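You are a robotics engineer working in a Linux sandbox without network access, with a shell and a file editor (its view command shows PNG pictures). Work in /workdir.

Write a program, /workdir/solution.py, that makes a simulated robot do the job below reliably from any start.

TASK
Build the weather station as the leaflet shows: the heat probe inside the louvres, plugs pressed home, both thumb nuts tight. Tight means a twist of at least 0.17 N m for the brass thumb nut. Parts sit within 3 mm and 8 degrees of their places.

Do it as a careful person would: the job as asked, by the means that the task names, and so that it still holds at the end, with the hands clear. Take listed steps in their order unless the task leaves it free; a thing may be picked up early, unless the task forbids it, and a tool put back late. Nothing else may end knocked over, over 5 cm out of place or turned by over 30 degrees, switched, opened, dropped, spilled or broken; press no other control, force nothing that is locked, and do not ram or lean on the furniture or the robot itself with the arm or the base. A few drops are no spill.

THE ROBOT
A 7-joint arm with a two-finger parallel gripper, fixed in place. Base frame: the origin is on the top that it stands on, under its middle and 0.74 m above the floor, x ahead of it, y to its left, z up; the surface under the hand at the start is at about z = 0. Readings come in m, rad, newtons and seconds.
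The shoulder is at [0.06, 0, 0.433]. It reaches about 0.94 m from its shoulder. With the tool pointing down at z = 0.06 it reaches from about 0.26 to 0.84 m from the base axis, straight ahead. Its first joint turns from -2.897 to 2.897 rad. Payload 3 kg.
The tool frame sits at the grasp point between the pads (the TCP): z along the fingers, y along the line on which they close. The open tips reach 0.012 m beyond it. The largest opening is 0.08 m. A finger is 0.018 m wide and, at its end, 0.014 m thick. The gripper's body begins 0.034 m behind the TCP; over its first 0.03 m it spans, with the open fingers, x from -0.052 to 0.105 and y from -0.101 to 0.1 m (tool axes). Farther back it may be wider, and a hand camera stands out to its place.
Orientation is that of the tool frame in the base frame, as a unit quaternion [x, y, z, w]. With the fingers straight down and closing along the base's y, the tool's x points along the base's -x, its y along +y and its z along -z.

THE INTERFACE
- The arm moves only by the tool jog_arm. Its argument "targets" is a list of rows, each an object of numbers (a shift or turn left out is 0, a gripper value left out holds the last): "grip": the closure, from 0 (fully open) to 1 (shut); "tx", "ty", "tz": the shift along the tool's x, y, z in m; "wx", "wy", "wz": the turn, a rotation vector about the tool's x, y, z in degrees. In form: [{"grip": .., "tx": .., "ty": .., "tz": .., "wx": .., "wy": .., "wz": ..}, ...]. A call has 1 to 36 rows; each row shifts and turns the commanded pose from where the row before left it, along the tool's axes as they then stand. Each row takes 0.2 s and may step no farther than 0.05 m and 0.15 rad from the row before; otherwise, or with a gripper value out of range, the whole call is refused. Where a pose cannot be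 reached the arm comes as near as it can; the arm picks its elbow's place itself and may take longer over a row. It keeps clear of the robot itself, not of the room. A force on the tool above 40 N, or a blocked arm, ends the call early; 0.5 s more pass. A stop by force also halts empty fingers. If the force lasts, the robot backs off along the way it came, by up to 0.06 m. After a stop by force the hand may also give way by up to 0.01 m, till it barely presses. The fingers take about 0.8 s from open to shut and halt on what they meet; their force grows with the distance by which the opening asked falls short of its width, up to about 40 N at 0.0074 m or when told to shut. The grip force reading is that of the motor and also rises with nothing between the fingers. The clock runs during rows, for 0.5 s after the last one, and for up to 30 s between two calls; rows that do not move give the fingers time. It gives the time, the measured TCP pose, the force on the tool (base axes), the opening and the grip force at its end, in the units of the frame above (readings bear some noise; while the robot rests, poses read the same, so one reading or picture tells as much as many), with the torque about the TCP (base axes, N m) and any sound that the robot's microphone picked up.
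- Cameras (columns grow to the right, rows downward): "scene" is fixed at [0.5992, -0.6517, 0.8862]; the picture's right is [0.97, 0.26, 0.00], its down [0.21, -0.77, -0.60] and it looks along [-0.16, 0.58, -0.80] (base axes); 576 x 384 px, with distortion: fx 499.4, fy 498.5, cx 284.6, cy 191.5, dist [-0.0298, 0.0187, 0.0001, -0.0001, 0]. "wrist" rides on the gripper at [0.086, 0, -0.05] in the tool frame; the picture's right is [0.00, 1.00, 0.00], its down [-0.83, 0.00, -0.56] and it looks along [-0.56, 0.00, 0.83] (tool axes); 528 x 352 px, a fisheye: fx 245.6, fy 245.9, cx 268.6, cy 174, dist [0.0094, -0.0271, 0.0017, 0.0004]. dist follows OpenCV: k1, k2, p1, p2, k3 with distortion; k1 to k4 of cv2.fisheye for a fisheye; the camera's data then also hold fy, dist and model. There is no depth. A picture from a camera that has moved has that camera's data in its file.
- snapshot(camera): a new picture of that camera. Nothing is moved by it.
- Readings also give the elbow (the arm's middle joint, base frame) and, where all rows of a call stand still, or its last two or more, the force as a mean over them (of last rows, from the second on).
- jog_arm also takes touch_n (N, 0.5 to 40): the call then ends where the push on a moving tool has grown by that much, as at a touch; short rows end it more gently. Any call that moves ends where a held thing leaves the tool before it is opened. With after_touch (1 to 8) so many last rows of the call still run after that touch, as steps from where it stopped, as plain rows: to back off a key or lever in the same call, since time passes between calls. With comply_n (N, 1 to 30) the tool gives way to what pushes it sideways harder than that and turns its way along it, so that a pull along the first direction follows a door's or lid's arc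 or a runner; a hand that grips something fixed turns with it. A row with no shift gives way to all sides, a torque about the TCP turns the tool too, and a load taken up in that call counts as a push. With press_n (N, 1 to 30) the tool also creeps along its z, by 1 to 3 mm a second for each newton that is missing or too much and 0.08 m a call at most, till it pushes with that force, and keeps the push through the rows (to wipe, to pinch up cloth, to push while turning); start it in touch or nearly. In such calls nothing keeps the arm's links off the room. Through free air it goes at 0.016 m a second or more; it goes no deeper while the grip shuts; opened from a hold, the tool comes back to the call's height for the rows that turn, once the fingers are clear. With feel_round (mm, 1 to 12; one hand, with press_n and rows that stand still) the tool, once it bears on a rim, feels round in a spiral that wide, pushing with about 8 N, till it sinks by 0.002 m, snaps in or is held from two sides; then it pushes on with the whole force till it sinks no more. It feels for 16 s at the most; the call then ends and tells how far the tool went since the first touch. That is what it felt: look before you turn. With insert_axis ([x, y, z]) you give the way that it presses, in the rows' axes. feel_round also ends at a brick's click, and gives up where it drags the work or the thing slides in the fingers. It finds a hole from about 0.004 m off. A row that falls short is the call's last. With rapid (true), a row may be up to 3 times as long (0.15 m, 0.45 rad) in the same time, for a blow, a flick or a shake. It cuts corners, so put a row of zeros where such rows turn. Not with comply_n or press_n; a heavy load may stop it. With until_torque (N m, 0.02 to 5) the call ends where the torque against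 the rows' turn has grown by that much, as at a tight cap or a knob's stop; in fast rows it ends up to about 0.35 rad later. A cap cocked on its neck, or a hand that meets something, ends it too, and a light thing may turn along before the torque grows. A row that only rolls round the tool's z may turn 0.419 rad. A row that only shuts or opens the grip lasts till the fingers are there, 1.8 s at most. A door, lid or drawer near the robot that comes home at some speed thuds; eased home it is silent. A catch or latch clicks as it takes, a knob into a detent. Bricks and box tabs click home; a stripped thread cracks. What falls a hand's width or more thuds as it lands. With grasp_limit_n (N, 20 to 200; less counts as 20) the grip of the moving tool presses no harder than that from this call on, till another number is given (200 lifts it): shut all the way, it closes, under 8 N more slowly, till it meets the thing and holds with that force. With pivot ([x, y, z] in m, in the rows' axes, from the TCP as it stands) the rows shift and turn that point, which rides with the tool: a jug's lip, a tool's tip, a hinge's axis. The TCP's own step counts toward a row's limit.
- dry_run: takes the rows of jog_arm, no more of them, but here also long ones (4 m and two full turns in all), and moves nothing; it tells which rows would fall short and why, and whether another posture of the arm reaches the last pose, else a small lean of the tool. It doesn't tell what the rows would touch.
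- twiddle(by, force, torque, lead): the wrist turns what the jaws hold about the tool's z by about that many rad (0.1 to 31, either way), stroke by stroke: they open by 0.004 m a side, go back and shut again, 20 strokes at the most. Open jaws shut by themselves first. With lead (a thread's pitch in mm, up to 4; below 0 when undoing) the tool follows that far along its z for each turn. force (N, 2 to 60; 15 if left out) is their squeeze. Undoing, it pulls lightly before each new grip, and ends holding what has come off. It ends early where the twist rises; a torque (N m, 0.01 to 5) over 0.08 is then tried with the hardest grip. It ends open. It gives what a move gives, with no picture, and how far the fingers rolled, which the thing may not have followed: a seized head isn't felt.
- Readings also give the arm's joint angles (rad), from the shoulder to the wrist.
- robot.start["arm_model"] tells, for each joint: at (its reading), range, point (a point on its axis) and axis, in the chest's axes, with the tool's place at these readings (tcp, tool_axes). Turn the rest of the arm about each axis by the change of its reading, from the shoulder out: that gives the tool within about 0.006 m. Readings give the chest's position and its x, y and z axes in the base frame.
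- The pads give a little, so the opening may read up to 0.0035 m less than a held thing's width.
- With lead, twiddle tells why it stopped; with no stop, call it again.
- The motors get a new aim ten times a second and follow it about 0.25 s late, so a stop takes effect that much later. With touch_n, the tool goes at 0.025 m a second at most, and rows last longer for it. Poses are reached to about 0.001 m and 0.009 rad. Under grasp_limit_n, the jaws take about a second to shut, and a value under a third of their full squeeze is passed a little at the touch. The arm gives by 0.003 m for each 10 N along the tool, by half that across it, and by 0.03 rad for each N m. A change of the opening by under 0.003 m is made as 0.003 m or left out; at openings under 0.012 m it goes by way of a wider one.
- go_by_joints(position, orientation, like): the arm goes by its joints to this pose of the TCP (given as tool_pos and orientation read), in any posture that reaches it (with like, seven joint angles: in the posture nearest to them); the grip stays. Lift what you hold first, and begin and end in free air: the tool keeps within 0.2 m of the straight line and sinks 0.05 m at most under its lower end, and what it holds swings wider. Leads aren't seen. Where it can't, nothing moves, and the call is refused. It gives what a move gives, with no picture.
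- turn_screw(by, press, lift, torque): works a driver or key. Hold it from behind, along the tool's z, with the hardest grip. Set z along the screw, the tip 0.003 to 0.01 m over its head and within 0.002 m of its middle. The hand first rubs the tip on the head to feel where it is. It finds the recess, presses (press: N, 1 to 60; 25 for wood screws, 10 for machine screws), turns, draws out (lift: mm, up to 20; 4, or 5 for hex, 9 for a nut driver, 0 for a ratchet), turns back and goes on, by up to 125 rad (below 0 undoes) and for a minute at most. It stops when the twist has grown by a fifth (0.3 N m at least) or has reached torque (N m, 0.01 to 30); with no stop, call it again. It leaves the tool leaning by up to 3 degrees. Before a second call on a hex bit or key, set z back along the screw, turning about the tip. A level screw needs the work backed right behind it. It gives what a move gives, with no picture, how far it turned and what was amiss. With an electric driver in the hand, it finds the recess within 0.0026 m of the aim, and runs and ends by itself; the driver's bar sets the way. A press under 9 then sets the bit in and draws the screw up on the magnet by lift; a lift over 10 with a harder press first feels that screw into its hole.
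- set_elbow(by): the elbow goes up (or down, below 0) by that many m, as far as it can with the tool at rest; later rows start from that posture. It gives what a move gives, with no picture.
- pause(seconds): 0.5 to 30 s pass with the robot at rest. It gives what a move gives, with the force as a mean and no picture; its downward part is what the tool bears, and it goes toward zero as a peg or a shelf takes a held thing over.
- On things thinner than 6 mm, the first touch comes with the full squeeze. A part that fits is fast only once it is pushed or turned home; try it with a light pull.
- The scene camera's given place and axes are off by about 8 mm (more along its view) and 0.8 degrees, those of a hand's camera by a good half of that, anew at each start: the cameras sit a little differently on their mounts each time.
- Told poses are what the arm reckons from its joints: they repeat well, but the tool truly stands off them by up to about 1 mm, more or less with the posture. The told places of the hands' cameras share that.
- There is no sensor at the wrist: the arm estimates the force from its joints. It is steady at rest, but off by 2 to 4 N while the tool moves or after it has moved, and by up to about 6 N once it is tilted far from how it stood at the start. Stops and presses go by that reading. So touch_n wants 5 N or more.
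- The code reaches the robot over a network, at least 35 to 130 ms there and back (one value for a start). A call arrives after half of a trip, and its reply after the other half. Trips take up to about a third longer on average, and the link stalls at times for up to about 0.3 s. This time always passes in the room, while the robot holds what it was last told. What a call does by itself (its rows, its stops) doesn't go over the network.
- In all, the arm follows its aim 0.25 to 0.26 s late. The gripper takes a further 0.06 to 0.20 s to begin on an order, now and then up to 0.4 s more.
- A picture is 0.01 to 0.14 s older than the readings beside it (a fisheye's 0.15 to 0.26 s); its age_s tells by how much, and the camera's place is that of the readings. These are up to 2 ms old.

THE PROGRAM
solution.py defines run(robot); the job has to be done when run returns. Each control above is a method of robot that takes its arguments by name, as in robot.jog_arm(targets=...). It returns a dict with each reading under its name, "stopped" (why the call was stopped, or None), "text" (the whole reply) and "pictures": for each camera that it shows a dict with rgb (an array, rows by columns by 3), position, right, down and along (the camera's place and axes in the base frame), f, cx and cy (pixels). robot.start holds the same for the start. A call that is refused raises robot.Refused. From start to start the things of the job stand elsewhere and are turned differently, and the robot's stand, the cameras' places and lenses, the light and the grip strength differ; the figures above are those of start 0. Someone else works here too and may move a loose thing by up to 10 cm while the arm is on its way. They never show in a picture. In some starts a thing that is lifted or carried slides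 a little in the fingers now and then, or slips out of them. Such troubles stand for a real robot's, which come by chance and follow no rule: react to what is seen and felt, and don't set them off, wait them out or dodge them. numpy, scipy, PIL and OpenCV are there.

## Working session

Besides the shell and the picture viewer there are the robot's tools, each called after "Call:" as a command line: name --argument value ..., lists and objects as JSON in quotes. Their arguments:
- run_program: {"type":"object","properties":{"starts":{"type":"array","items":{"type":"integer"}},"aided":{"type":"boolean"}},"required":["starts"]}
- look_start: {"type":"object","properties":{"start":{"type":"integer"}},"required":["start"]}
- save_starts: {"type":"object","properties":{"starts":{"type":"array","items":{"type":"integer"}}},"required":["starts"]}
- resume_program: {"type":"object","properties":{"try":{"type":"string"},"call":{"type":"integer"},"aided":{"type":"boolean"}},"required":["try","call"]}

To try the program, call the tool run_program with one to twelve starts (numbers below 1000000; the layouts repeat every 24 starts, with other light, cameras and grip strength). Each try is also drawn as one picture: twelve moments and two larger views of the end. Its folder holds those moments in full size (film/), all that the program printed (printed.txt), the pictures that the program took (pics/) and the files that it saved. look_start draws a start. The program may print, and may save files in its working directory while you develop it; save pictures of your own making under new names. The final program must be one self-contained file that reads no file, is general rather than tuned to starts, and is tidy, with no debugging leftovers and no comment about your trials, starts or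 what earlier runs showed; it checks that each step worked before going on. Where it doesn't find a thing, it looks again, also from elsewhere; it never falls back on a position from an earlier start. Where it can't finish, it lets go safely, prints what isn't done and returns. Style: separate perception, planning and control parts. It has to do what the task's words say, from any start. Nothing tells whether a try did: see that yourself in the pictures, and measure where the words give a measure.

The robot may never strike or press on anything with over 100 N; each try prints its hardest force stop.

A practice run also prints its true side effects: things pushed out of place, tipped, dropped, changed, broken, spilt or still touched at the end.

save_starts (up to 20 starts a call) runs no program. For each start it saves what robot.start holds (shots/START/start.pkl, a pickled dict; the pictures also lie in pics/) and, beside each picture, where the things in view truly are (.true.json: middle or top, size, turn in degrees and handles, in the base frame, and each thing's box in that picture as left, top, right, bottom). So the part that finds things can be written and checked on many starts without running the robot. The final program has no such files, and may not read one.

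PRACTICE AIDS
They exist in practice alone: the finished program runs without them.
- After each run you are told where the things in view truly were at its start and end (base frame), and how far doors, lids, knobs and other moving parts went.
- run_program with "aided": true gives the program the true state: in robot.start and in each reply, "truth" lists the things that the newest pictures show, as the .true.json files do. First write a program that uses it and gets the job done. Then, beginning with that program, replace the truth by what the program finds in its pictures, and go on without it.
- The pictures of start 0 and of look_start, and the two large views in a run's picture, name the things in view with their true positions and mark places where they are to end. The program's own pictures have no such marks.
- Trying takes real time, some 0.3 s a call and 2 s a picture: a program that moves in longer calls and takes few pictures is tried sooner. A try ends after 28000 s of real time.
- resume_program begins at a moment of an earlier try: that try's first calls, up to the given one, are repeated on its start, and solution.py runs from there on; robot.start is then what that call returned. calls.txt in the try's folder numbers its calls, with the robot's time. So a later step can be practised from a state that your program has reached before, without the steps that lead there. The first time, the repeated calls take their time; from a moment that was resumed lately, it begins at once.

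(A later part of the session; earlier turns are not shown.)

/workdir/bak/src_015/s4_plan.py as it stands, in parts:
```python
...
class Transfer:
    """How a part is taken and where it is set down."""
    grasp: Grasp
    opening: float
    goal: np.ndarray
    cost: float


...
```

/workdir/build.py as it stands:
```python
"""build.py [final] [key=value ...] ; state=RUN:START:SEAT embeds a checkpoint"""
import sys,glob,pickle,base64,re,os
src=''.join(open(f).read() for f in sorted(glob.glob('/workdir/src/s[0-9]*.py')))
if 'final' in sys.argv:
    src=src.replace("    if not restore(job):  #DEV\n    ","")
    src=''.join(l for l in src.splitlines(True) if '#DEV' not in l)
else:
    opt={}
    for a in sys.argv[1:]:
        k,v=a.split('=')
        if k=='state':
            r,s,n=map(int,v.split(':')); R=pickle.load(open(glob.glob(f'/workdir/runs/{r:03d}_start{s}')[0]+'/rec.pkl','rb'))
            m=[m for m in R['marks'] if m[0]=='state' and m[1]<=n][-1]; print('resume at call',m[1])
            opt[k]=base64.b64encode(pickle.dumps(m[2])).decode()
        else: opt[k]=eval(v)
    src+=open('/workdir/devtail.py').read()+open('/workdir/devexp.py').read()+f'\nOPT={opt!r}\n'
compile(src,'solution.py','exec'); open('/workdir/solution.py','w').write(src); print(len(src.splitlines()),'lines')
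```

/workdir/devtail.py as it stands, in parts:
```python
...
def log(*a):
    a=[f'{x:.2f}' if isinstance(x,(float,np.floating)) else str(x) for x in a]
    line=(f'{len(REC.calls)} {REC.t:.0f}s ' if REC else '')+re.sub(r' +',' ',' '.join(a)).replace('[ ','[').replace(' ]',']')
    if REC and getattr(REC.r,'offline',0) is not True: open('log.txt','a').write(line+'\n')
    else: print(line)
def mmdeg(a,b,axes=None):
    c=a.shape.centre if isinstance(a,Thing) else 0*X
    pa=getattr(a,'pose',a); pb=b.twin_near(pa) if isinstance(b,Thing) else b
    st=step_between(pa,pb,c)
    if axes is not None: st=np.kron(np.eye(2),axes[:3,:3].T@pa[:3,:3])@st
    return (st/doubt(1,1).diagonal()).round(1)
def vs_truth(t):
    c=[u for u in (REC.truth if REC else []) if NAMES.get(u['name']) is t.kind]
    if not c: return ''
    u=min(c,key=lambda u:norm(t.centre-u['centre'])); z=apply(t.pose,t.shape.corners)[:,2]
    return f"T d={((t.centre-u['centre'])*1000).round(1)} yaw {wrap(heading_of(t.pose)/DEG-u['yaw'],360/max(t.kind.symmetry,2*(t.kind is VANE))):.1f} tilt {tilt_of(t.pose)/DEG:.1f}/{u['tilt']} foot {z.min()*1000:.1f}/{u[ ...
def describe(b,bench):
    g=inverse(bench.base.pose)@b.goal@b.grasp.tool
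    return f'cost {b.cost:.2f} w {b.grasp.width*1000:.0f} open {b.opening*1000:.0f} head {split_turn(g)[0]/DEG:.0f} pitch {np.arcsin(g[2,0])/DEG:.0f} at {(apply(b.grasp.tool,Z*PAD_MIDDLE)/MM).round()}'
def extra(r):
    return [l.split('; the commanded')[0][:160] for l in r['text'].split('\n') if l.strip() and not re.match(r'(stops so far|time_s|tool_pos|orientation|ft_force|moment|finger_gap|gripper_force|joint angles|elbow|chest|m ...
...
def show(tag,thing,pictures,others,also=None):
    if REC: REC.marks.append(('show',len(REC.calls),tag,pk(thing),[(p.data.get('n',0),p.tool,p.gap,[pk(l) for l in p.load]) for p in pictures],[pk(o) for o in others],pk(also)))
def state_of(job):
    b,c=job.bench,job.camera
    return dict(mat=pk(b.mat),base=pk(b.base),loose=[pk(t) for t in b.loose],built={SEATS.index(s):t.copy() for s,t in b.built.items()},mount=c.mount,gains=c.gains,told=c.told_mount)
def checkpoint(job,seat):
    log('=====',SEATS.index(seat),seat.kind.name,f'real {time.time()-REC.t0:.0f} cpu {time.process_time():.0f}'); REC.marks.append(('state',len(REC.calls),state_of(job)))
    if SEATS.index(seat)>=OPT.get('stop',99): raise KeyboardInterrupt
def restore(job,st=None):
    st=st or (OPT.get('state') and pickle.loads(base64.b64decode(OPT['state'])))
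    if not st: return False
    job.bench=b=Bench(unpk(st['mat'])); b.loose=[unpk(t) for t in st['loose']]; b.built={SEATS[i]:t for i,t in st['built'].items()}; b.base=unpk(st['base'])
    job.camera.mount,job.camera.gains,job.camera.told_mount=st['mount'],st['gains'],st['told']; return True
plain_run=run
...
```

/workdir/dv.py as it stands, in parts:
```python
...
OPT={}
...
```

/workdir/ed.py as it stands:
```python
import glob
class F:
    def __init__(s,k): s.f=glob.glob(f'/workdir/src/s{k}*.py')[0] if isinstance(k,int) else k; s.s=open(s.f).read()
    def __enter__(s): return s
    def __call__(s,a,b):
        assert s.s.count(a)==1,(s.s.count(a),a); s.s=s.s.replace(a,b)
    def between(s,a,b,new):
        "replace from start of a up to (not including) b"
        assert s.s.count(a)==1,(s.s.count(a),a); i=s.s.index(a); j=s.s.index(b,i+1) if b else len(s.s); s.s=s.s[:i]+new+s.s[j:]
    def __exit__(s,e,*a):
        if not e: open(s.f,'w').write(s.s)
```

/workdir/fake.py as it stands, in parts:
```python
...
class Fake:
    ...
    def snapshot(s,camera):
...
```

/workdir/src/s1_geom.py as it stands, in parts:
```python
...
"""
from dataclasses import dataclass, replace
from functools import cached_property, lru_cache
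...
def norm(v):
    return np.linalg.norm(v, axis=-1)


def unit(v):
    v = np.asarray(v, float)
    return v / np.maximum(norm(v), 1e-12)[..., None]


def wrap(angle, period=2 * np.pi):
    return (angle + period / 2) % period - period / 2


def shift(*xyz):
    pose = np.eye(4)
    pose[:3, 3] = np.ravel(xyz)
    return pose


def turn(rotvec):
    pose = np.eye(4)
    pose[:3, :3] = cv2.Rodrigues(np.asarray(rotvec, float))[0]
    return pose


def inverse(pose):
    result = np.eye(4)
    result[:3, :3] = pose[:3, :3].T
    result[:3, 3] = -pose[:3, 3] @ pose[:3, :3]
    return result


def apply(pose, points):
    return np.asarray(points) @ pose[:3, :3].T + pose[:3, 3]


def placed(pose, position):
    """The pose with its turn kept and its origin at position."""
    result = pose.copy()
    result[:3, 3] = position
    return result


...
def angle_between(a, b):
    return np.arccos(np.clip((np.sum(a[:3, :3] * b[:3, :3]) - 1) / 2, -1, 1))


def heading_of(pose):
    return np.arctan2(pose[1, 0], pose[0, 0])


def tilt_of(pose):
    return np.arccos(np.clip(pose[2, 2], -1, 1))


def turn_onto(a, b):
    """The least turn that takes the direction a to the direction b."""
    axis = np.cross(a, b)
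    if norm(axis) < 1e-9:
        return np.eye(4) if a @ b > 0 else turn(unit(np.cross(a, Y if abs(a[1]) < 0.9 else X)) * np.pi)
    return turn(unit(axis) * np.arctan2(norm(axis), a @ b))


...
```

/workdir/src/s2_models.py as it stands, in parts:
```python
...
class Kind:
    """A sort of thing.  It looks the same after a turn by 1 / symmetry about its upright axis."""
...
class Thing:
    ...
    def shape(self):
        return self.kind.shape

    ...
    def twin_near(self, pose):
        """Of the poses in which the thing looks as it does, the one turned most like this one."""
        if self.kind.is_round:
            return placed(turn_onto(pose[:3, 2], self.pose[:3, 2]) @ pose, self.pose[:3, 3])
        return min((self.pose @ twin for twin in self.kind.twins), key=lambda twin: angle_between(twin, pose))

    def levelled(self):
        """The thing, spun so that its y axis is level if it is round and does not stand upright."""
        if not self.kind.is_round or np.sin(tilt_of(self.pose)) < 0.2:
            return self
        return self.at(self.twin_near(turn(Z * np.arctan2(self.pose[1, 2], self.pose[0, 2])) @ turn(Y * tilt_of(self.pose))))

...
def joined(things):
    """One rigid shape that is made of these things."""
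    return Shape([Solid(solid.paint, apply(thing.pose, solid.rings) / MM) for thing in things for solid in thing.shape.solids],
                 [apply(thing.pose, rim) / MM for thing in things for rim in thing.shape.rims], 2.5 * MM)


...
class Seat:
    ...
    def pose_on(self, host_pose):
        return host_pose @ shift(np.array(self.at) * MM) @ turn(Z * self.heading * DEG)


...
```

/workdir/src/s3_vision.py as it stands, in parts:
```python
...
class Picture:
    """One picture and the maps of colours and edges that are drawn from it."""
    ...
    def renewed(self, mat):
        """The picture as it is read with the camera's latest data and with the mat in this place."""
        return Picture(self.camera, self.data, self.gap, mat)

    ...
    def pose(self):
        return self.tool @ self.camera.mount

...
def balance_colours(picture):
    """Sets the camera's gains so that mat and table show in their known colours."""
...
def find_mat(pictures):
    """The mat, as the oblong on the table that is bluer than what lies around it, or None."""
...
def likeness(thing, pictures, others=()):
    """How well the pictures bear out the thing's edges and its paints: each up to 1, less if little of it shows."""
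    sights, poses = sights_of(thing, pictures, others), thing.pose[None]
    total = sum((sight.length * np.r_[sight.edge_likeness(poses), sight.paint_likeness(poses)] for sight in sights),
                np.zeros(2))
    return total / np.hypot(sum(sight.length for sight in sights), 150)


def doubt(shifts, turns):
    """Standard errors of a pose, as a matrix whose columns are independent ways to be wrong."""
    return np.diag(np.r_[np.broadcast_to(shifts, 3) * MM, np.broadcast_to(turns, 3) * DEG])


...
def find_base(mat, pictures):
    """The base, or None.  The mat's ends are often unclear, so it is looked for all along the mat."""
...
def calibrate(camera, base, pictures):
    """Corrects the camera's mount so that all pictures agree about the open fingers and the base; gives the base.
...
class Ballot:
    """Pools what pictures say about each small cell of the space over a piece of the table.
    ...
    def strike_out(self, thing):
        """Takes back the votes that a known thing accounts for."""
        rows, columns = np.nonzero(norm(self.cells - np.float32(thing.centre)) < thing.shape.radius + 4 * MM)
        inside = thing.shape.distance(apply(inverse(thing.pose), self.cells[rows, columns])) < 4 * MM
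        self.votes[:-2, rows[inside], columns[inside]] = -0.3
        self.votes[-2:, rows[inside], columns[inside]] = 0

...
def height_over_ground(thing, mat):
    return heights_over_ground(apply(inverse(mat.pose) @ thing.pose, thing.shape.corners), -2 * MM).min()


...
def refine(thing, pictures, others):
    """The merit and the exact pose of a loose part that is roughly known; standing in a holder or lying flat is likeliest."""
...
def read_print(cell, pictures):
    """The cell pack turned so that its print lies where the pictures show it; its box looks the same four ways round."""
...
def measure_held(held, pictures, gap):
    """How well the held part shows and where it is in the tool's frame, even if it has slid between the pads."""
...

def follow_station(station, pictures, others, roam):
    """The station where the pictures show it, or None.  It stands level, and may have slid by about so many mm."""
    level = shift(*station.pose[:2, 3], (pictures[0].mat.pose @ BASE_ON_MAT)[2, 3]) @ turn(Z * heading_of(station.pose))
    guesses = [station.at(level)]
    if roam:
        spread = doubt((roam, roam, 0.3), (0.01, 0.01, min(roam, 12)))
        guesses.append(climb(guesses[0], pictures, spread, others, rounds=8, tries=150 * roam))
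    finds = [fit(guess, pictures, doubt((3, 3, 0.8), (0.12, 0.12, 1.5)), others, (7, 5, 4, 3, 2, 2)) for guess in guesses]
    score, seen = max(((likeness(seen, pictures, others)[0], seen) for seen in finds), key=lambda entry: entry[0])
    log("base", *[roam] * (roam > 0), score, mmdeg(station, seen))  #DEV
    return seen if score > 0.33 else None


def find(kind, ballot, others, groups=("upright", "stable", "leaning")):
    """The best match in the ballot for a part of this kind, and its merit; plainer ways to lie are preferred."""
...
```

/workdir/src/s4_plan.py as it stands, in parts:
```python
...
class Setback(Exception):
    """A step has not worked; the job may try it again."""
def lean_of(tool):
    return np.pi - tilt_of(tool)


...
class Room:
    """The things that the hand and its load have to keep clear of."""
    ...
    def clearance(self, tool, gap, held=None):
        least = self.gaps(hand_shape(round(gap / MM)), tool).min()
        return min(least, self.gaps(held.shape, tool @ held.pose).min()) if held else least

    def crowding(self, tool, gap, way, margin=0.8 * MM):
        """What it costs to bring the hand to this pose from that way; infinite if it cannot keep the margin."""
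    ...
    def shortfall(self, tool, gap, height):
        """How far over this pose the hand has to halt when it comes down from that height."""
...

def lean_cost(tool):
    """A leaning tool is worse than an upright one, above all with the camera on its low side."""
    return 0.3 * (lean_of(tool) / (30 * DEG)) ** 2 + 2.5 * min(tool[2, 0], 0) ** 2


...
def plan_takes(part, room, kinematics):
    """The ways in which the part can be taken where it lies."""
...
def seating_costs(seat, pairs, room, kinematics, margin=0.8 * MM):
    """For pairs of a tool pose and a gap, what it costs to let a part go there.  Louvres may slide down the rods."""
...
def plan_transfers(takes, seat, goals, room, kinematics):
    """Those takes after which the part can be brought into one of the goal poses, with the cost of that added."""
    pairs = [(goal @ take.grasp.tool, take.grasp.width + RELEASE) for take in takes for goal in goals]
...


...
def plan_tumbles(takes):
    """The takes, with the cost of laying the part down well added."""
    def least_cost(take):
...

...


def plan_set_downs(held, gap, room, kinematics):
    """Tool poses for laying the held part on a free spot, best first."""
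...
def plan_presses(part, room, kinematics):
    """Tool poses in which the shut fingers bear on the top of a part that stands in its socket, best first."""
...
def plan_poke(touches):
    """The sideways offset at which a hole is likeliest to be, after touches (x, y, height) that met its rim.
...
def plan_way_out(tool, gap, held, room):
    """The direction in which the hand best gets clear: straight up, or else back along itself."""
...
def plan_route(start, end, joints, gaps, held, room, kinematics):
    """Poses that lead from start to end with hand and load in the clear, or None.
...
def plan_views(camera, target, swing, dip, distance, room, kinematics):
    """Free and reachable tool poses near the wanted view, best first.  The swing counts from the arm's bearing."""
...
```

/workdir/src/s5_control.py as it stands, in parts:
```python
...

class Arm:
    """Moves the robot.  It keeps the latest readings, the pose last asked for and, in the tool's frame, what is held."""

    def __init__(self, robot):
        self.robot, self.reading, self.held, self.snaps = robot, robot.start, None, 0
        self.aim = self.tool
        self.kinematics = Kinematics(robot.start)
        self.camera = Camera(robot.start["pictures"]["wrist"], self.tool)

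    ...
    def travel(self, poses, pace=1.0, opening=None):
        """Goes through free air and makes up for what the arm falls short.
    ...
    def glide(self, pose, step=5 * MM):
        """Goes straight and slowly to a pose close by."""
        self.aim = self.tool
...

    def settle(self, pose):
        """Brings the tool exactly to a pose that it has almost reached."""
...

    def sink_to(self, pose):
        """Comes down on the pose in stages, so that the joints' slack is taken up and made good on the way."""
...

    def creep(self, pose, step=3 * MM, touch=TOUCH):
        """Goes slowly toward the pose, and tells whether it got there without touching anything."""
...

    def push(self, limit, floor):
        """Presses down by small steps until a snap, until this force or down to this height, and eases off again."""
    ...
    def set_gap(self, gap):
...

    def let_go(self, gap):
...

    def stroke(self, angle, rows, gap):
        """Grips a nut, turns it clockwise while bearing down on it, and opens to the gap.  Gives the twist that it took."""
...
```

```bash
cd /workdir && python - <<'E'
from ed import F
with F(4) as r:
    r("range(-80, 41, 10)","range(-40, 91, 10)")
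    r("(-25, -12, 0, 12)","(-12, 0, 12, 25)")
E
cat > src/s6_job.py <<'E'


# ======================================================================================
# The job
# ======================================================================================

SEARCH_ORDER = (ROOF, LOUVRE, CELL, PROBE, CROSS_ARM, SOLAR, LOGGER, VANE, NUT, CUP_WHEEL, AERIAL, SNIFFER, RADIO)
SURVEY_SPOTS = ((-0.24, 0.085), (0, 0.075), (0.25, 0.1), (0.23, -0.185), (0.03, -0.205), (-0.18, -0.165))
ALL_RESTS = ("upright", "stable", "leaning", "propped")
ATTEMPTS = 12
NUT_GAP, NUT_SWEEP = 33 * MM, 84 * DEG


class Bench:
    """What is known of the work place.  The base may slide, so the built parts' poses are kept in its frame."""

    def __init__(self, mat):
        self.mat, self.base, self.loose, self.built = mat, Thing(BASE, mat.pose @ BASE_ON_MAT), [], {}

    def built_parts(self):
        return [Thing(seat.kind, self.base.pose @ pose) for seat, pose in self.built.items()]

    def station(self):
        """The base and all that is built on it, as one thing."""
        parts = [Thing(BASE, np.eye(4))] + [Thing(seat.kind, pose) for seat, pose in self.built.items()]
        return Thing(Kind("station", joined(parts)), self.base.pose)

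    def around_station(self):
        return [Thing(HOLDERS, self.mat.pose)] + self.loose

    def things(self, but=None):
        things = self.built_parts() + [self.base] + self.around_station()
        return [thing for thing in things if thing is not but and thing.kind is not but]

    def furniture(self):
        return [Thing(kind, self.mat.pose) for kind in (LEAFLET, BIN, SHIRT)] + [Thing(STAND, np.eye(4))]

    def room(self, but=None):
        return Room(self.mat, self.furniture() + self.things(but))

    def host_of(self, seat):
        return next(thing for thing in self.things() if thing.kind is seat.host)

    def goals_of(self, seat):
        """The poses in which a part sits as the leaflet shows.  The cell pack's print allows only one."""
        twins = seat.kind.twins[:1] if seat.kind is CELL else seat.kind.twins
        return [seat.pose_on(self.host_of(seat).pose) @ twin for twin in twins]

    def missing(self):
        known = [thing.kind for thing in self.things()]
        return [kind for kind in SEARCH_ORDER for _ in range(sum(seat.kind is kind for seat in SEATS) - known.count(kind))]


class Scout:
    """Takes the hand safely about the bench, and looks at things to keep the knowledge of the bench up to date."""

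    def __init__(self, arm):
        self.arm, self.camera, self.kinematics, self.bench = arm, arm.camera, arm.kinematics, None

    def picture(self):
        return Picture(self.camera, self.arm.snapshot(), self.arm.gap, self.bench and self.bench.mat, self.arm.held)

    def go(self, tool, opening=None):
        """Moves through free air to the pose, if there is a way."""
        arm = self.arm
        gaps = arm.gap, arm.gap if opening is None else opening
        route = plan_route(arm.tool, tool, arm.joints, gaps, arm.held, self.bench.room(), self.kinematics)
        if route:
            arm.travel(route, 1 if len(route) > 2 else 0.4, opening)
        return bool(route)

    def back_out(self, distance=45 * MM):
        """Draws the hand away from what it has been at."""
        arm = self.arm
        way = plan_way_out(arm.tool, arm.gap, arm.held, self.bench.room())
        if way[2] < 0.999: log("way out", way)  #DEV
        arm.travel([shift(way * distance) @ arm.tool], 0.2)

    def get_clear(self):
        for _ in range(4):
            if self.bench.room().clearance(self.arm.tool, self.arm.gap, self.arm.held) < 10 * MM:
                self.back_out(35 * MM)

    def look(self, target, *views):
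        """Pictures of the target from about these sides (swing, dip, distance), as far as they can be taken."""
        pictures = []
        for view in views:
            tools = plan_views(self.camera, target, *view, self.bench.room(), self.kinematics)
            if any(map(self.go, itertools.islice(tools, 6))):
                pictures.append(self.picture())
        return pictures

    def approach(self, tool, way, opening=None):
        """Comes near a pose from this way, and gives the pictures taken en route; none if there is no way in."""
        arm, room = self.arm, self.bench.room()
        views = [shift(way * (75 + more) * MM) @ tool @ shift(-60 * MM, side * MM, 0)
                 for more in (0, 30, 60) for side in (30, -30)]
        views = [view for view in views if room.clearance(view, opening or arm.gap, arm.held) > 12 * MM]
        pictures = [self.picture()] if any(self.go(view, opening) for view in views[:3]) else []
        if any(self.go(shift(way * back * MM) @ tool, opening) for back in (45, 30)):
            return pictures + [self.picture()]
        return []

    def find_bench(self):
        """Looks down from high up, first at what seems to be the mat and then further around, until the base shows."""
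        arm, kinematics, pictures = self.arm, self.kinematics, [self.picture()]
        for bearing in (None, None, None, 0, 0.7, None, 0, -0.7, None):
            mat = find_mat(pictures)
            if mat and bearing is None:
                self.bench = Bench(mat)
                swing = wrap(heading_of(mat.pose) + np.pi / 2 - kinematics.bearing(mat.centre)) / DEG
                pictures += self.look(mat.centre, (swing, 75, 0.42))
            elif bearing is not None:
                over = shift(kinematics.shoulder * [1, 1, 0]) @ turn(Z * bearing) @ shift(0.42, 0, 0.38) @ DOWN
                arm.travel([placed(arm.tool, np.r_[arm.tool[:2, 3], 0.38]), over], 0.6)
                pictures.append(self.picture())
            mat = find_mat(pictures)
            base = mat and find_base(mat, [pictures[-1].renewed(mat)])
            log("base", base and likeness(base, [pictures[-1].renewed(mat)]), base and mmdeg(Bench(mat).base, base))  #DEV
            if base:
                middle = apply(base.pose @ inverse(BASE_ON_MAT), 0 * X)
                return Bench(mat.at(shift(middle * [1, 1, 0]) @ turn(Z * heading_of(base.pose))))
        raise Setback("the base was not found")

    def tour(self):
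        return [picture for spot in SURVEY_SPOTS
                for picture in self.look(apply(self.bench.mat.pose, np.r_[spot, 0]), (0, 80, 0.28))]

    def survey(self):
        """Finds the bench, calibrates the camera on the base and finds the parts."""
        self.bench = bench = self.find_bench()
        pictures = self.look(bench.base.centre, (0, 75, 0.27)) + self.tour()
        pictures += self.look(bench.base.centre - 0.03 * Z, (-70, 56, 0.24), (20, 50, 0.24), (100, 70, 0.24), (170, 56, 0.24))
        base = calibrate(self.camera, bench.base, pictures)
        if not base:
            raise Setback("the base was not seen well enough")
        log("calib", len(pictures), mmdeg(self.camera.told_mount, self.camera.mount), mmdeg(bench.base, base))  #DEV
        bench.base = base.at(shift(base.pose[:3, 3]) @ turn(Z * heading_of(base.pose)))
        bench.mat = bench.mat.at(bench.base.pose @ inverse(BASE_ON_MAT))
        pictures = [picture.renewed(bench.mat) for picture in pictures]
        balance_colours(pictures[0])
        self.take_stock(pictures)

    def ballot(self, pictures, frame, half_size, **heights):
        ballot = Ballot(pictures, frame, half_size, **heights)
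        for thing in self.bench.things() + self.bench.furniture():
            ballot.strike_out(thing)
        return ballot

    def take_stock(self, pictures):
        """Finds all loose parts anew in pictures of the whole bench, and looks closer for those that are unclear."""
        bench, hints = self.bench, {}
        bench.loose = []
        ballot = self.ballot(pictures, bench.mat.pose @ shift(0, -0.07, 0), (0.48, 0.37))
        for least in (SURE, BELIEVABLE):
            for kind in bench.missing():
                score, thing = find(kind, ballot, bench.things())
                if score < 0.72: log("find", least, kind.name, score, thing and vs_truth(thing))  #DEV
                hints[kind] = thing or bench.base
                if score > least:
                    bench.loose.append(thing)
                    ballot.strike_out(thing)
        for kind in bench.missing():
            self.hunt(kind, hints[kind].centre)

    def search(self, kind, place, distance, reach):
        """The merit and the best match of a part that lies in any way within this reach of a place, also on things."""
        bench = self.bench
        pictures = self.look(place, (-50, 62, distance), (5, 90, distance), (60, 62, distance))
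        frame, floors, finds = placed(bench.mat.pose, place * [1, 1, 0]), [0], [(0, None)]
        screen = [part for part in bench.built_parts() if part.kind in (LOUVRE, ROOF)]
        if screen and norm((screen[-1].centre - place)[:2]) < reach:
            floors.append(screen[-1].pose[2, 3] + 15 * MM - MAT_TOP)
        for floor in floors if pictures else ():
            ballot = self.ballot(pictures, frame, [reach + kind.shape.radius] * 2, lifts=4, floor=floor)
            finds.append(find(kind, ballot, bench.things(), ALL_RESTS))
        best = max(finds, key=lambda entry: entry[0]); log("search", kind.name, place, distance, best[0], best[1] and best[1].centre, best[1] and vs_truth(best[1])); show("search", best[1], pictures, bench.things(), Thing(kind, shift(place)))  #DEV
        return max(finds, key=lambda entry: entry[0])

    def hunt(self, kind, place):
        """Looks for a missing part around this place and then all over the table, and looks closely at each likely find."""
        spots = apply(self.bench.mat.pose, [(x, y, 0) for x in (-0.4, -0.14, 0.12, 0.38) for y in (-0.36, -0.11, 0.14)])
        finds, inspected = [(BELIEVABLE, None)], []
        for spot in [place * [1, 1, 0]] + sorted(spots, key=lambda spot: norm(spot - place)):
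            score, thing = self.search(kind, spot, 0.26, 0.17)
            if score > 0.3 and all(norm(thing.centre - other) > 15 * MM for other in inspected):
                inspected.append(thing.centre)
                finds.append(self.search(kind, thing.centre, 0.13 + kind.shape.radius, 0.04))
                if finds[-1][0] > SURE:
                    break
        thing = max(finds, key=lambda entry: entry[0])[1]
        if thing:
            self.bench.loose.append(thing)

    def track_station(self, pictures, roam=0):
        seen = pictures and follow_station(self.bench.station(), pictures, self.bench.around_station(), roam)
        if seen:
            self.bench.base = self.bench.base.at(seen.pose)
        return bool(seen)

    def find_station(self):
        """Looks at the station from a distance, in case it has been moved."""
        pictures = self.look(self.bench.base.centre, (0, 85, 0.3), (-50, 60, 0.27), (50, 60, 0.27))
        if not any(self.track_station(pictures, roam) for roam in (8, 25, 60)):
            raise Setback("the station was not found")

    def locate_seat(self, seat, goal, pictures):
        """Corrects a goal pose by close pictures of the station and of the part that bears the seat."""
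        bench = self.bench
        on_host = inverse(bench.host_of(seat).pose) @ goal
        if not (self.track_station(pictures) or self.track_station(pictures, 6)):
            raise Setback("the station is not where it was")
        host = bench.host_of(seat)
        if seat.host is not BASE:
            host = fit(host, pictures, doubt(1, 0.7), bench.things(seat.host))
            log("host", likeness(host, pictures, bench.things(seat.host))[0], mmdeg(bench.host_of(seat), host))  #DEV
        show("host", Thing(seat.kind, host.pose @ on_host), pictures, bench.things(seat.host), host)  #DEV
        return host.pose @ Thing(seat.kind, seat.pose_on(np.eye(4))).twin_near(on_host)

    def locate_held(self, pictures):
        """Corrects the held part's pose in the hand, and tells whether it showed there."""
        score, held = measure_held(self.arm.held, pictures, self.arm.gap)
        if score > 0.25:
            self.arm.held = held
        return score > 0.25

    def is_seated(self, seat, pictures):
        """Whether a part that was let go shows in its seat; in doubt it is looked at from the sides."""
        bench = self.bench
        for views in ((), ((-45, 50, 0.19), (45, 50, 0.19))):
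            pictures = pictures + self.look(bench.built_parts()[-1].centre, *views)
            self.track_station(pictures)
            part, others = bench.built_parts()[-1], bench.built_parts()[:-1] + [bench.base]
            seen = fit(part, pictures, doubt((0.5, 0.5, 2), 1.5), others)
            score = likeness(seen, pictures, others)[0]
            log("after", score, mmdeg(part, seen), vs_truth(part)); show("after", seen, pictures, others)  #DEV
            if score > (0.3 if views else 0.45) and norm(seen.centre - part.centre) < (3 if views else 2) * MM:
                return True
        return False


class Builder:
    """Carries out the leaflet's steps, checks each one and tries again after setbacks."""

    def __init__(self, robot):
        self.arm = Arm(robot)
        self.scout, self.kinematics = Scout(self.arm), self.arm.kinematics
        self.tried_grips, self.done = [], []

    @property
    def bench(self):
        return self.scout.bench

    def insist(self, step, *arguments):
        """Runs a step until it ends without a setback."""
        for attempt in range(ATTEMPTS):
            try:
                if attempt and self.bench:
                    self.recover(attempt)
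                return step(*arguments)
            except Setback as setback:
                log("SETBACK", setback)  #DEV
                if attempt == ATTEMPTS - 1:
                    raise setback

    def recover(self, setbacks):
        """Gets the hand clear; when setbacks pile up, it also checks that things are where they are thought to be."""
        self.scout.get_clear()
        if setbacks % 2 == 0 and (self.bench.loose or self.bench.built):
            self.scout.find_station()
            if setbacks % 6 == 0 and not self.arm.held:
                self.scout.take_stock(self.scout.tour())

    def fetch(self, seat):
        """Takes a part for the seat.  If none lies so that it can be put there, one is laid out anew first."""
        bench = self.bench
        if all(part.kind is not seat.kind for part in bench.loose):
            self.scout.hunt(seat.kind, self.arm.tool[:3, 3])
        parts = [part for part in bench.loose if part.kind is seat.kind]
        if not parts:
            raise Setback("it was not found")
        takes, transfers = [], []
        for part in parts:
            part.pose, room = part.levelled().pose, bench.room(part)
            more = plan_takes(part, room, self.kinematics)
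            takes, transfers = takes + more, transfers + plan_transfers(more, seat, bench.goals_of(seat), room, self.kinematics)
        log("plan", len(takes), len(transfers))  #DEV
        if transfers:
            return self.take(transfers)
        for other in sorted(bench.loose, key=lambda other: norm(other.centre - parts[0].centre) - other.shape.radius):
            takes = takes or plan_takes(other, bench.room(other), self.kinematics)
        self.take(plan_tumbles(takes))
        self.set_down()
        raise Setback("it lay awkwardly")

    def take(self, takes):
        """Takes a part in the best of these ways that is unlike those tried before."""
        def cost(take):
            return take.cost + sum(norm(take.tool[:3, 3] - tool[:3, 3]) < 3 * MM and angle_between(take.tool, tool) < 0.45
                                   for tool in self.tried_grips)

        arm, scout, bench, pictures = self.arm, self.scout, self.bench, []
        for _ in range(min(len(takes), 6)):
            take = min(takes, key=cost)
            pictures = scout.approach(take.tool, -take.tool[:3, 2], take.opening)
            if pictures:
                break
            self.tried_grips.append(take.tool)
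        if not pictures:
            raise Setback("there is no way to it")
        log("take", describe(take))  #DEV
        part = take.part
        self.confirm(part, pictures)
        if bench.room(part).crowding(take.tool, take.opening, -take.tool[:3, 2], -MM) == np.inf:
            raise Setback("there is no room for the hand")
        self.tried_grips.append(take.tool)
        if not (arm.creep(take.tool @ shift(0, 0, -28 * MM), 5 * MM) and arm.creep(take.tool)):
            if norm(arm.tool[:3, 3] - take.tool[:3, 3]) > 3 * MM:
                raise Setback("the hand touched something")
            arm.glide(shift(Z * MM) @ arm.tool)
        self.confirm(part, pictures + [scout.picture()])
        arm.settle(placed(arm.aim, np.r_[take.tool[:2, 3], max(take.tool[2, 3], arm.tool[2, 3] - 0.5 * MM)]))
        held = centred(part.at(inverse(arm.tool) @ part.pose), take.grasp)
        arm.set_gap(0)
        log("shut", arm.gap / MM)  #DEV
        if abs(arm.gap + MM - take.grasp.width) > 3 * MM:
            arm.let_go(take.opening)
            raise Setback("the grip missed")
        bench.loose.remove(part)
        arm.held = held
        arm.glide(shift(Z * 35 * MM) @ arm.tool)
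        if not scout.locate_held([scout.picture()]):
            self.set_down()
            raise Setback("it lay wrongly in the fingers")

    def confirm(self, part, pictures):
        """Corrects a loose part's pose by close pictures.  It is a setback if that upsets the plan."""
        others = self.bench.things(part)
        score, seen = refine(part, pictures, others)
        log("seen", score, likeness(seen, pictures[-1:], others)[0], mmdeg(part, seen), vs_truth(seen)); show("AB", seen, pictures, others)  #DEV
        if score < 0.45 or likeness(seen, pictures[-1:], others)[0] < 0.2:
            self.bench.loose.remove(part)
            self.scout.get_clear()
            self.scout.hunt(part.kind, part.centre)
            raise Setback("it was not where it had been")
        before, part.pose = part.pose, seen.twin_near(part.pose)
        if part.kind is CELL:
            part.pose = read_print(part, pictures).pose
        if angle_between(before, part.pose) > 15 * DEG or norm(part.centre - part.at(before).centre) > 10 * MM:
            raise Setback("it lay otherwise than it had seemed")

    def set_down(self):
        """Lays the held part on a free spot, and looks how it has come to lie."""
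        arm, scout, gap = self.arm, self.scout, self.arm.gap + RELEASE
        tool = next((tool for tool in plan_set_downs(arm.held, gap, self.bench.room(), self.kinematics)
                     if scout.go(shift(Z * 35 * MM) @ tool)), None)
        if tool is None:
            raise Setback("there is no place to lay it")
        arm.creep(tool)
        part = arm.held.at(arm.tool @ arm.held.pose)
        log("set down", tilt_of(part.pose) / DEG, height_over_ground(part, self.bench.mat) / MM, lean_of(tool) / DEG)  #DEV
        self.bench.loose.append(part)
        arm.let_go(gap)
        scout.back_out(60 * MM)
        self.bench.loose.remove(part)
        scout.hunt(part.kind, part.centre)

    def choose_goal(self, seat, goals):
        """The goal pose that suits the present grip best.  If none does, the part is laid down to be taken anew."""
        pairs = [(goal @ inverse(self.arm.held.pose), self.arm.gap + RELEASE) for goal in goals]
        costs = seating_costs(seat, pairs, self.bench.room(), self.kinematics, -1.5 * MM)
        if costs.min() == np.inf:
            self.scout.get_clear()
            self.set_down()
            raise Setback("it could not be put in as it was held")
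        return goals[costs.argmin()]

    def enter(self, seat):
        """Brings the held part into its socket or onto its rods.  Gives its goal pose and its height over that.

        When it lands on the rim, it is lifted and tried a little to the side.
        """
        def tool_at(height, offset=(0, 0)):
            return shift(*offset, height) @ goal @ inverse(arm.held.pose)

        arm, scout, entry, touches = self.arm, self.scout, seat.entry * MM, []
        goal = self.choose_goal(seat, self.bench.goals_of(seat))
        pictures = scout.approach(tool_at(entry), Z)
        if not pictures:
            self.set_down()
            raise Setback("there was no way to its place")
        scout.locate_held(pictures)
        goal = self.choose_goal(seat, [scout.locate_seat(seat, goal, pictures)])
        for poke in range(16):
            if poke % 4 == 0:
                before = tool_at(0) @ arm.held.pose, arm.held.pose
                arm.travel([tool_at(entry + 12 * MM)], 0.2)
                pictures = pictures[:2 * (not poke)] + [scout.picture()]
                scout.locate_held(pictures[-1:])
                goal = self.choose_goal(seat, [scout.locate_seat(seat, goal, pictures)])
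                if norm((tool_at(0) @ before[1] - before[0])[:2, 3]) > 1.5 * MM:
                    touches = []
            lowest = -4 * MM
            if seat.kind is LOUVRE:
                lowest = self.bench.room().shortfall(tool_at(0), arm.gap + RELEASE, entry)
            offset = plan_poke(touches)
            arm.sink_to(tool_at(entry + 3 * MM, offset))
            free = (arm.creep(tool_at(entry - 5 * MM, offset), MM) and arm.creep(placed(arm.tool, np.r_[
                arm.tool[:2, 3], tool_at(lowest)[2, 3]]), 4 * MM if seat.kind is LOUVRE else 1.2 * MM))
            touches.append((arm.tool @ arm.held.pose - goal)[:3, 3])
            log("poke", touches[-1] / MM, "free" * free, "ray", unit(goal[:3, 3] - pictures[-1].pose[:3, 3]) if not poke else "")  #DEV
            if free and seat.kind is not LOUVRE:
                break
            if touches[-1][2] < entry - 3.5 * MM:
                return goal, touches[-1][2]
        raise Setback("it did not go in")

    def put(self, seat):
        """Puts the held part in its seat, presses it home, lets go and checks the result."""
        arm, scout, bench, snaps = self.arm, self.scout, self.bench, self.arm.snaps
        goal, height = self.enter(seat)
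        if seat.kind not in (LOUVRE, NUT) and arm.snaps == snaps:
            arm.push(PLUG_PUSH if seat.plug else SEATING_PUSH, arm.tool[2, 3] - height - 5 * MM)
        if seat.kind is CELL and OPT.get("cellpush"): arm.push(26, arm.tool[2, 3] - 5 * MM)  #DEV
        bench.built[seat] = inverse(bench.base.pose) @ min(bench.goals_of(seat), key=lambda pose: angle_between(pose, goal))
        arm.let_go(arm.gap + RELEASE)
        scout.back_out()

    def press_home(self, part):
        """Presses on a plug's top with the shut fingers, for when it has slid in the grip instead of snapping in."""
        arm = self.arm
        for tool in plan_presses(part, self.bench.room(part.kind), self.kinematics)[:6]:
            if self.scout.go(shift(Z * 25 * MM) @ tool, 0):
                if not arm.creep(shift(-Z * 3 * MM) @ tool, 1.5 * MM):
                    arm.push(PLUG_PUSH, tool[2, 3] - 5 * MM)
                return self.scout.back_out()

    def mount(self, seat, snaps):
        """Gets a part into its seat.  A plug is home once the count of snaps has risen; other parts are looked at."""
        arm, scout, bench = self.arm, self.scout, self.bench
        if arm.held and arm.held.kind is not seat.kind:
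            self.set_down()
        if seat not in bench.built:
            if not arm.held:
                self.fetch(seat)
            provoke(self, seat)  #DEV
            self.put(seat)
        if seat.plug and arm.snaps == snaps:
            self.press_home(bench.built_parts()[-1])
        if seat.plug and OPT.get("check"): scout.is_seated(seat, [scout.picture()])  #DEV
        if seat.kind is NUT:
            seated = self.tighten(seat)
        else:
            seated = arm.snaps > snaps if seat.plug else scout.is_seated(seat, [scout.picture()])
        if not seated:
            bench.loose.append(Thing(seat.kind, bench.base.pose @ bench.built.pop(seat)))
            raise Setback("it did not sit right")

    def tighten(self, seat):
        """Runs a nut down its rod by strokes until it sits on the roof and takes the twist; False if it is not there."""
        def grip(heading):
            return seat.pose_on(bench.base.pose) @ shift(Z * (FINGERTIP + 5 * MM)) @ turn(Z * heading) @ DOWN

        arm, scout, bench, twists = self.arm, self.scout, self.bench, []
        ends = np.array([[0], [np.pi]]) + [NUT_SWEEP / 2, -NUT_SWEEP / 2]
        strains = self.kinematics.strains([grip(heading) for heading in ends.ravel()], bench.room())
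        heading = ends[strains.reshape(2, 2).max(1).argmin(), 0]
        if not scout.go(shift(Z * 35 * MM) @ grip(heading - NUT_SWEEP / 2), NUT_GAP):
            raise Setback("there is no way to the nut")
        for _ in range(9):
            height = scout.locate_nut(seat)
            if height is None:
                return False
            if height < 2.5 * MM and is_tight(twists):
                scout.back_out()
                return True
            for _ in range(7):
                arm.travel([placed(grip(heading), np.r_[grip(0)[:2, 3], max(arm.tool[2, 3], grip(0)[2, 3])])])
                arm.settle(grip(heading))
                twists.append(arm.stroke(NUT_SWEEP, 20 if twists and twists[-1] > TIGHT / 2 else 8, NUT_GAP))
                if is_tight(twists):
                    break
        raise Setback("the nut did not get tight")

    def build(self):
        if not restore(self):  #DEV
            self.insist(self.scout.survey)
        for seat in SEATS:
            if seat in self.bench.built: continue  #DEV
            checkpoint(self, seat)  #DEV
            self.tried_grips = []
            self.insist(self.mount, seat, self.arm.snaps)
            self.done.append(seat)

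    def withdraw(self):
        """Lays down what is still held and takes the hand up and away."""
        self.scout.get_clear()
        if self.arm.held:
            self.set_down()
        self.scout.look(self.bench.base.centre, (0, 60, 0.36))


def run(robot):
    builder = Builder(robot)
    try:
        builder.build()
    except Setback as setback:
        print(f"Stopped, because {setback}.")
    if builder.bench:
        with suppress(Setback):
            builder.insist(builder.withdraw)
    undone = [seat.kind.name for seat in SEATS if seat not in builder.done]
    print("Not done: " + ", ".join(undone) + "." if undone else "The weather station is built.")
E
python - <<'E'
from ed import F
with F(1) as r: r("from dataclasses import","from contextlib import suppress\nfrom dataclasses import")
with F(4) as r:
    r('''def lean_cost(tool):''','''def centred(held, grasp):
    """Where a part comes to lie between the pads when they shut."""
    axis, pinch = held.pose[:3, :3] @ grasp.tool[:3, 1], apply(held.pose @ grasp.tool, Z * PAD_MIDDLE)
    return held.at(shift(pinch * [1, 0, 1]) @ turn_onto(axis, Y) @ shift(-pinch) @ held.pose)


def lean_cost(tool):''')
with F(5) as r:
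    r('''class Arm:''','''def is_tight(twists):
    """Whether a nut has resisted the last three strokes, by more than the twist that counts as tight."""
    return len(twists) >= 3 and min(twists[-3:]) > TIGHT / 2 and np.median(twists[-3:]) > TIGHT


class Arm:''')
with F(3) as r:
    r('''def follow_station(''','''def measure_nut(seated, pictures, others):
    """How far up its rod a nut stands that belongs in this pose, or None if it does not show on the rod."""
    nuts = [fit(seated.at(shift(Z * height * MM) @ seated.pose), pictures, doubt((0.6, 0.6, 2), 0.5), others, (5, 3, 2))
            for height in (0, 3, 6, 9)]
    score, nut = max(((likeness(nut, pictures, others)[0], nut) for nut in nuts), key=lambda entry: entry[0])
    log("nut", score, mmdeg(seated, nut)[:3], vs_truth(nut)); show("nut", nut, pictures, others)  #DEV
    return nut.pose[2, 3] - seated.pose[2, 3] if score > 0.3 else None


def follow_station(''')
with F(6) as r:
    r('''    def is_seated(self''','''    def locate_nut(self, seat):
        """How far the nut that was put on last stands over its seat, or None.  The station is found anew without it."""
        bench, pictures = self.bench, [self.picture()]
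        del bench.built[seat]
        if not self.track_station(pictures):
            self.track_station(pictures, 6)
        height = measure_nut(Thing(NUT, seat.pose_on(bench.base.pose)), pictures, bench.things())
        bench.built[seat] = seat.pose_on(shift(Z * max(height or 0, 0)))
        return height

    def is_seated(self''')
with F('/workdir/devtail.py') as r:
    r.between("def describe(","def extra(",'''def describe(b):
    g=b.tool
    return f'cost {b.cost:.2f} w {b.grasp.width*1000:.0f} open {b.opening*1000:.0f} lean {np.arcsin(g[2,0])/DEG:.0f} pitch {np.arctan2(b.grasp.tool[2,0],-b.grasp.tool[2,2])/DEG:.0f} at {(apply(b.grasp.tool,Z*PAD_MIDDLE)/MM).round()}'
''')
    r("b,c=job.bench,job.camera","b,c=job.bench,job.arm.camera")
    r("job.bench=b=Bench","job.scout.bench=b=Bench")
    r("job.camera.mount,job.camera.gains,job.camera.told_mount=","c=job.arm.camera; job.done=list(b.built); c.mount,c.gains,c.told_mount=")
    r("""tilt {tilt_of(t.pose)/DEG:.1f}/{u['tilt']} foot {z.min()*1000:.1f}/{u['foot_top_z'][0]*1000:.0f}\"""","""tilt {tilt_of(t.pose)/DEG:.0f}/{u['tilt']}\"""")
with F('/workdir/build.py') as r:
    r('"    if not restore(job):  #DEV\\n    "','"        if not restore(self):  #DEV\\n    "')
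open('/workdir/devexp.py','w').write('''
def provoke(job,seat):
    """dev: drops the part in mid air, once per seat"""
    k=SEATS.index(seat); arm=job.arm
    if k in OPT.get('drops',()) and k not in OPT.setdefault('dropped',[]):
        OPT['dropped'].append(k); rng=np.random.default_rng(int(abs(arm.tool[0,3])*1e4)); p=arm.tool[:3,3]; q=job.bench.base.centre
        for _ in range(9):
            t=placed(arm.tool,np.r_[(p+(q-p)*rng.uniform(0,.8))[:2],rng.uniform(.1,.2)])
            if job.scout.go(t): break
        log('PROVOKED at',arm.tool[:3,3]); arm.set_gap(arm.gap+.01); arm.set_gap(0)
''')
E
python build.py && time python fake.py 2 quick=0 2>&1 | cut -c1-150 | grep -v '  s ' | head -120
```

```text
2350 lines
0 0s ===== 0 smoke sniffer real 0 cpu 1
0 0s plan 356 356
4 5s take cost 0.80 w 19 open 31 lean -10 pitch -10 at [0. 0. 17.]
4 5s seen 1.26 0.75 [0. -0. 0. -0.1 -0.1 0.] 
7 9s seen 1.30 0.80 [0. 0. -0. 0.1 0.1 0.] 
8 9s shut 18.19
10 11s held [0.75 0.68 0.68] [-0.3 0. 0.2 0.1 0.1 -0.]
14 18s held [0.74 0.66 0.66] [-0.4 0. 0.3 -0. -0. 0.]
14 18s base 0.77 [-0. -0.1 0. -0. 0. -0.]
16 19s held [0.72 0.64 0.65] [-0.1 0. 0.1 -0. 0.2 0.]
16 19s base 0.79 [0. 0. -0. 0. -0. 0.]
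21 24s stopped touch
21 24s poke [-0. -0. -0.43] ray [-0.01 0.79 -0.61]
25 27s  ~ ['heard: snap']
29 30s ===== 1 heat probe real 17 cpu 17
29 30s plan 862 374
33 37s take cost 2.05 w 14 open 26 lean 40 pitch 40 at [0. 0. 35.]
33 37s seen 1.15 0.64 [-0. 0. 0.1 0.1 0.2 0.] 
36 41s seen 1.23 0.77 [-0. 0. -0. -0. -0.1 0.] 
37 41s shut 13.24
39 43s held [0.74 0.65 0.65] [0. 0. -0.1 -0.1 0. -0.1]
43 50s held [0.75 0.67 0.67] [0.3 -0. -0.2 -0. -0. -0.]
43 50s base 0.71 [0. 0. 0. 0. 0. 0.]
45 52s held [0.76 0.68 0.68] [0.1 0. -0.1 -0. -0.1 -0.]
45 52s base 0.73 [0. 0. 0. 0. -0. 0.]
50 56s stopped touch
50 56s poke [0. 0.01 0.5] ray [-0.01 0.21 -0.98]
54 59s  ~ ['heard: snap']
58 62s ===== 2 logger board real 36 cpu 37
58 62s plan 55 33
62 68s take cost 1.51 w 52 open 58 lean 10 pitch 10 at [0. 0. 20.]
62 68s seen 1.34 0.88 [0. 0. -0.1 0.2 -0.3 0.1] 
65 71s seen 1.31 0.83 [-0. 0. 0.1 -0.1 0.2 -0.] 
66 72s shut 51.33
68 73s held [0.86 0.78 0.78] [-0.1 -0. 0. 0.1 0.1 0.]
72 77s held [0.79 0.71 0.71] [-0. -0. 0. -0. -0.2 0.]
72 77s base 0.75 [0. 0.1 -0.1 -0. -0. -0.1]
74 79s held [0.77 0.69 0.69] [-0.1 0. -0. -0. -0.4 -0.]
74 79s base 0.76 [-0. -0. 0.1 -0. 0. 0.]
79 83s stopped touch
79 83s poke [-0. 0.01 -0.09] ray [0.59 0.01 -0.81]
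83 85s  ~ ['heard: snap']
87 88s ===== 3 cell pack real 45 cpu 46
87 88s plan 120 18
91 94s take cost 3.04 w 44 open 56 lean 20 pitch 20 at [0. 0. 20.]
91 94s seen 1.45 0.85 [-0. -0. 0.3 -0.3 0. 0.1] 
91 94s print [0. 0.15 0.15 0.]
91 94s SETBACK it lay otherwise than it had seemed
91 94s plan 0 0
95 100s take cost 0.62 w 8 open 20 lean 0 pitch 0 at [0. 0. 52.]
95 100s seen 1.09 0.65 [-0. 0. 0. 0. 0. 0.] 
98 104s seen 1.18 0.73 [-0. 0. 0. 0. 0. 0.] 
99 104s shut 6.31
101 105s held [0.59 0.5 0.51] [-0.1 0. -0.1 0. 0.3 -0.]
103 110s set down 0.35 1.49 0.00
111 120s search stub aerial [0.51 0.02 0.] 0.26 1.03 [0.5 0.02 0.04] 
117 130s search stub aerial [0.5 0.02 0.04] 0.17 1.05 [0.5 0.02 0.04] 
117 130s SETBACK it lay awkwardly
123 140s base 8 0.69 [-0. -0.1 -0.3 0.1 -0. 0.]
123 140s plan 0 0
127 146s take cost 0.66 w 8 open 20 lean -0 pitch 0 at [0. 0. 52.]
127 146s seen 1.19 0.76 [0. -0. -0.1 -0. 0.1 0.] 
130 149s seen 1.29 0.83 [-0. 0. 0.1 -0. -0. -0.] 
131 149s shut 6.33
133 151s held [0.63 0.55 0.55] [-0. 0. -0. 0. 0.1 0.]
135 155s set down 0.07 1.50 0.00
143 165s search stub aerial [0.51 0.02 0.] 0.26 1.02 [0.5 0.02 0.04] 
149 175s search stub aerial [0.5 0.02 0.04] 0.17 1.05 [0.5 0.02 0.04] 
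149 175s SETBACK it lay awkwardly
149 175s plan 0 0
153 180s take cost 0.66 w 8 open 20 lean -0 pitch 0 at [0. 0. 52.]
153 180s seen 1.18 0.75 [0. 0. 0. -0. 0.1 -0.] 
156 184s seen 1.26 0.81 [-0. 0. 0.1 0. -0. 0.] 
157 184s shut 6.25
159 186s held [0.62 0.54 0.54] [-0. -0. -0. 0. 0. 0.]
161 192s set down 0.03 1.49 0.00
169 202s search stub aerial [0.51 0.02 0.] 0.26 1.02 [0.5 0.02 0.04] 
175 212s search stub aerial [0.5 0.02 0.04] 0.17 1.05 [0.5 0.02 0.04] 
175 212s SETBACK it lay awkwardly
181 221s base 8 0.70 [-0. 0. -0. -0. -0. -0.]
181 221s plan 0 0
185 228s take cost 0.67 w 8 open 20 lean -0 pitch 0 at [0. 0. 52.]
185 228s seen 1.18 0.76 [0. -0. -0.1 -0. 0. 0.] 
188 231s seen 1.29 0.84 [-0. 0. 0.1 -0. 0. -0.] 
189 231s shut 6.32
191 233s held [0.64 0.56 0.56] [-0. 0. -0. 0. 0.2 0.]
193 239s set down 0.15 1.50 0.00
201 249s search stub aerial [0.51 0.02 0.] 0.26 1.02 [0.5 0.02 0.04] 
207 259s search stub aerial [0.5 0.02 0.04] 0.17 1.05 [0.5 0.02 0.04] 
207 259s SETBACK it lay awkwardly
207 259s plan 0 0
211 263s take cost 0.68 w 8 open 20 lean -0 pitch 0 at [0. 0. 52.]
211 263s seen 1.20 0.76 [0. 0.1 -0.1 -0. 0.1 -0.] 
214 266s seen 1.29 0.82 [-0. -0. 0.1 0. -0. 0.] 
215 267s shut 6.20
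217 268s held [0.58 0.51 0.51] [0.1 -0.1 0. 0.1 -0.3 0.]
219 274s set down 0.31 1.50 0.00
227 284s search stub aerial [0.51 0.02 0.] 0.26 1.03 [0.51 0.02 0.04] 
233 294s search stub aerial [0.51 0.02 0.04] 0.17 1.05 [0.51 0.02 0.04] 
233 294s SETBACK it lay awkwardly
239 304s base 8 0.70 [-0. 0. 0. -0. -0. -0.]
251 318s print [0.05 0.15 0.15 0.02]
251 318s plan 0 0
255 324s take cost 0.69 w 8 open 20 lean -0 pitch 0 at [0. 0. 52.]
255 324s seen 1.20 0.76 [-0. -0. 0.2 0.1 0.1 0.] 
258 328s seen 1.30 0.84 [0. 0. 0.1 0. 0. -0.] 
259 328s shut 6.31
261 330s held [0.64 0.55 0.56] [-0. 0. -0. 0. 0.3 -0.]
263 336s set down 0.27 1.50 0.00
271 346s search stub aerial [0.5 0.02 0.] 0.26 1.02 [0.5 0.02 0.04] 
277 356s search stub aerial [0.5 0.02 0.04] 0.17 1.05 [0.5 0.02 0.04] 
277 356s SETBACK it lay awkwardly
277 356s plan 0 0
281 361s take cost 0.71 w 8 open 20 lean -0 pitch 0 at [0. 0. 52.]
281 361s seen 1.18 0.76 [-0. 0. 0. -0.1 0.1 0.] 
284 364s seen 1.28 0.82 [-0. 0. 0.1 0. -0. 0.] 
285 365s shut 6.50
287 366s held [0.54 0.47 0.47] [0. -0. 0. 0. -0.1 0.]
289 373s set down 0.13 1.50 0.00
297 383s search stub aerial [0.51 0.02 0.] 0.26 1.02 [0.51 0.02 0.04] 
real	6m40.503s
user	6m23.888s
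sys	0m13.111s
```

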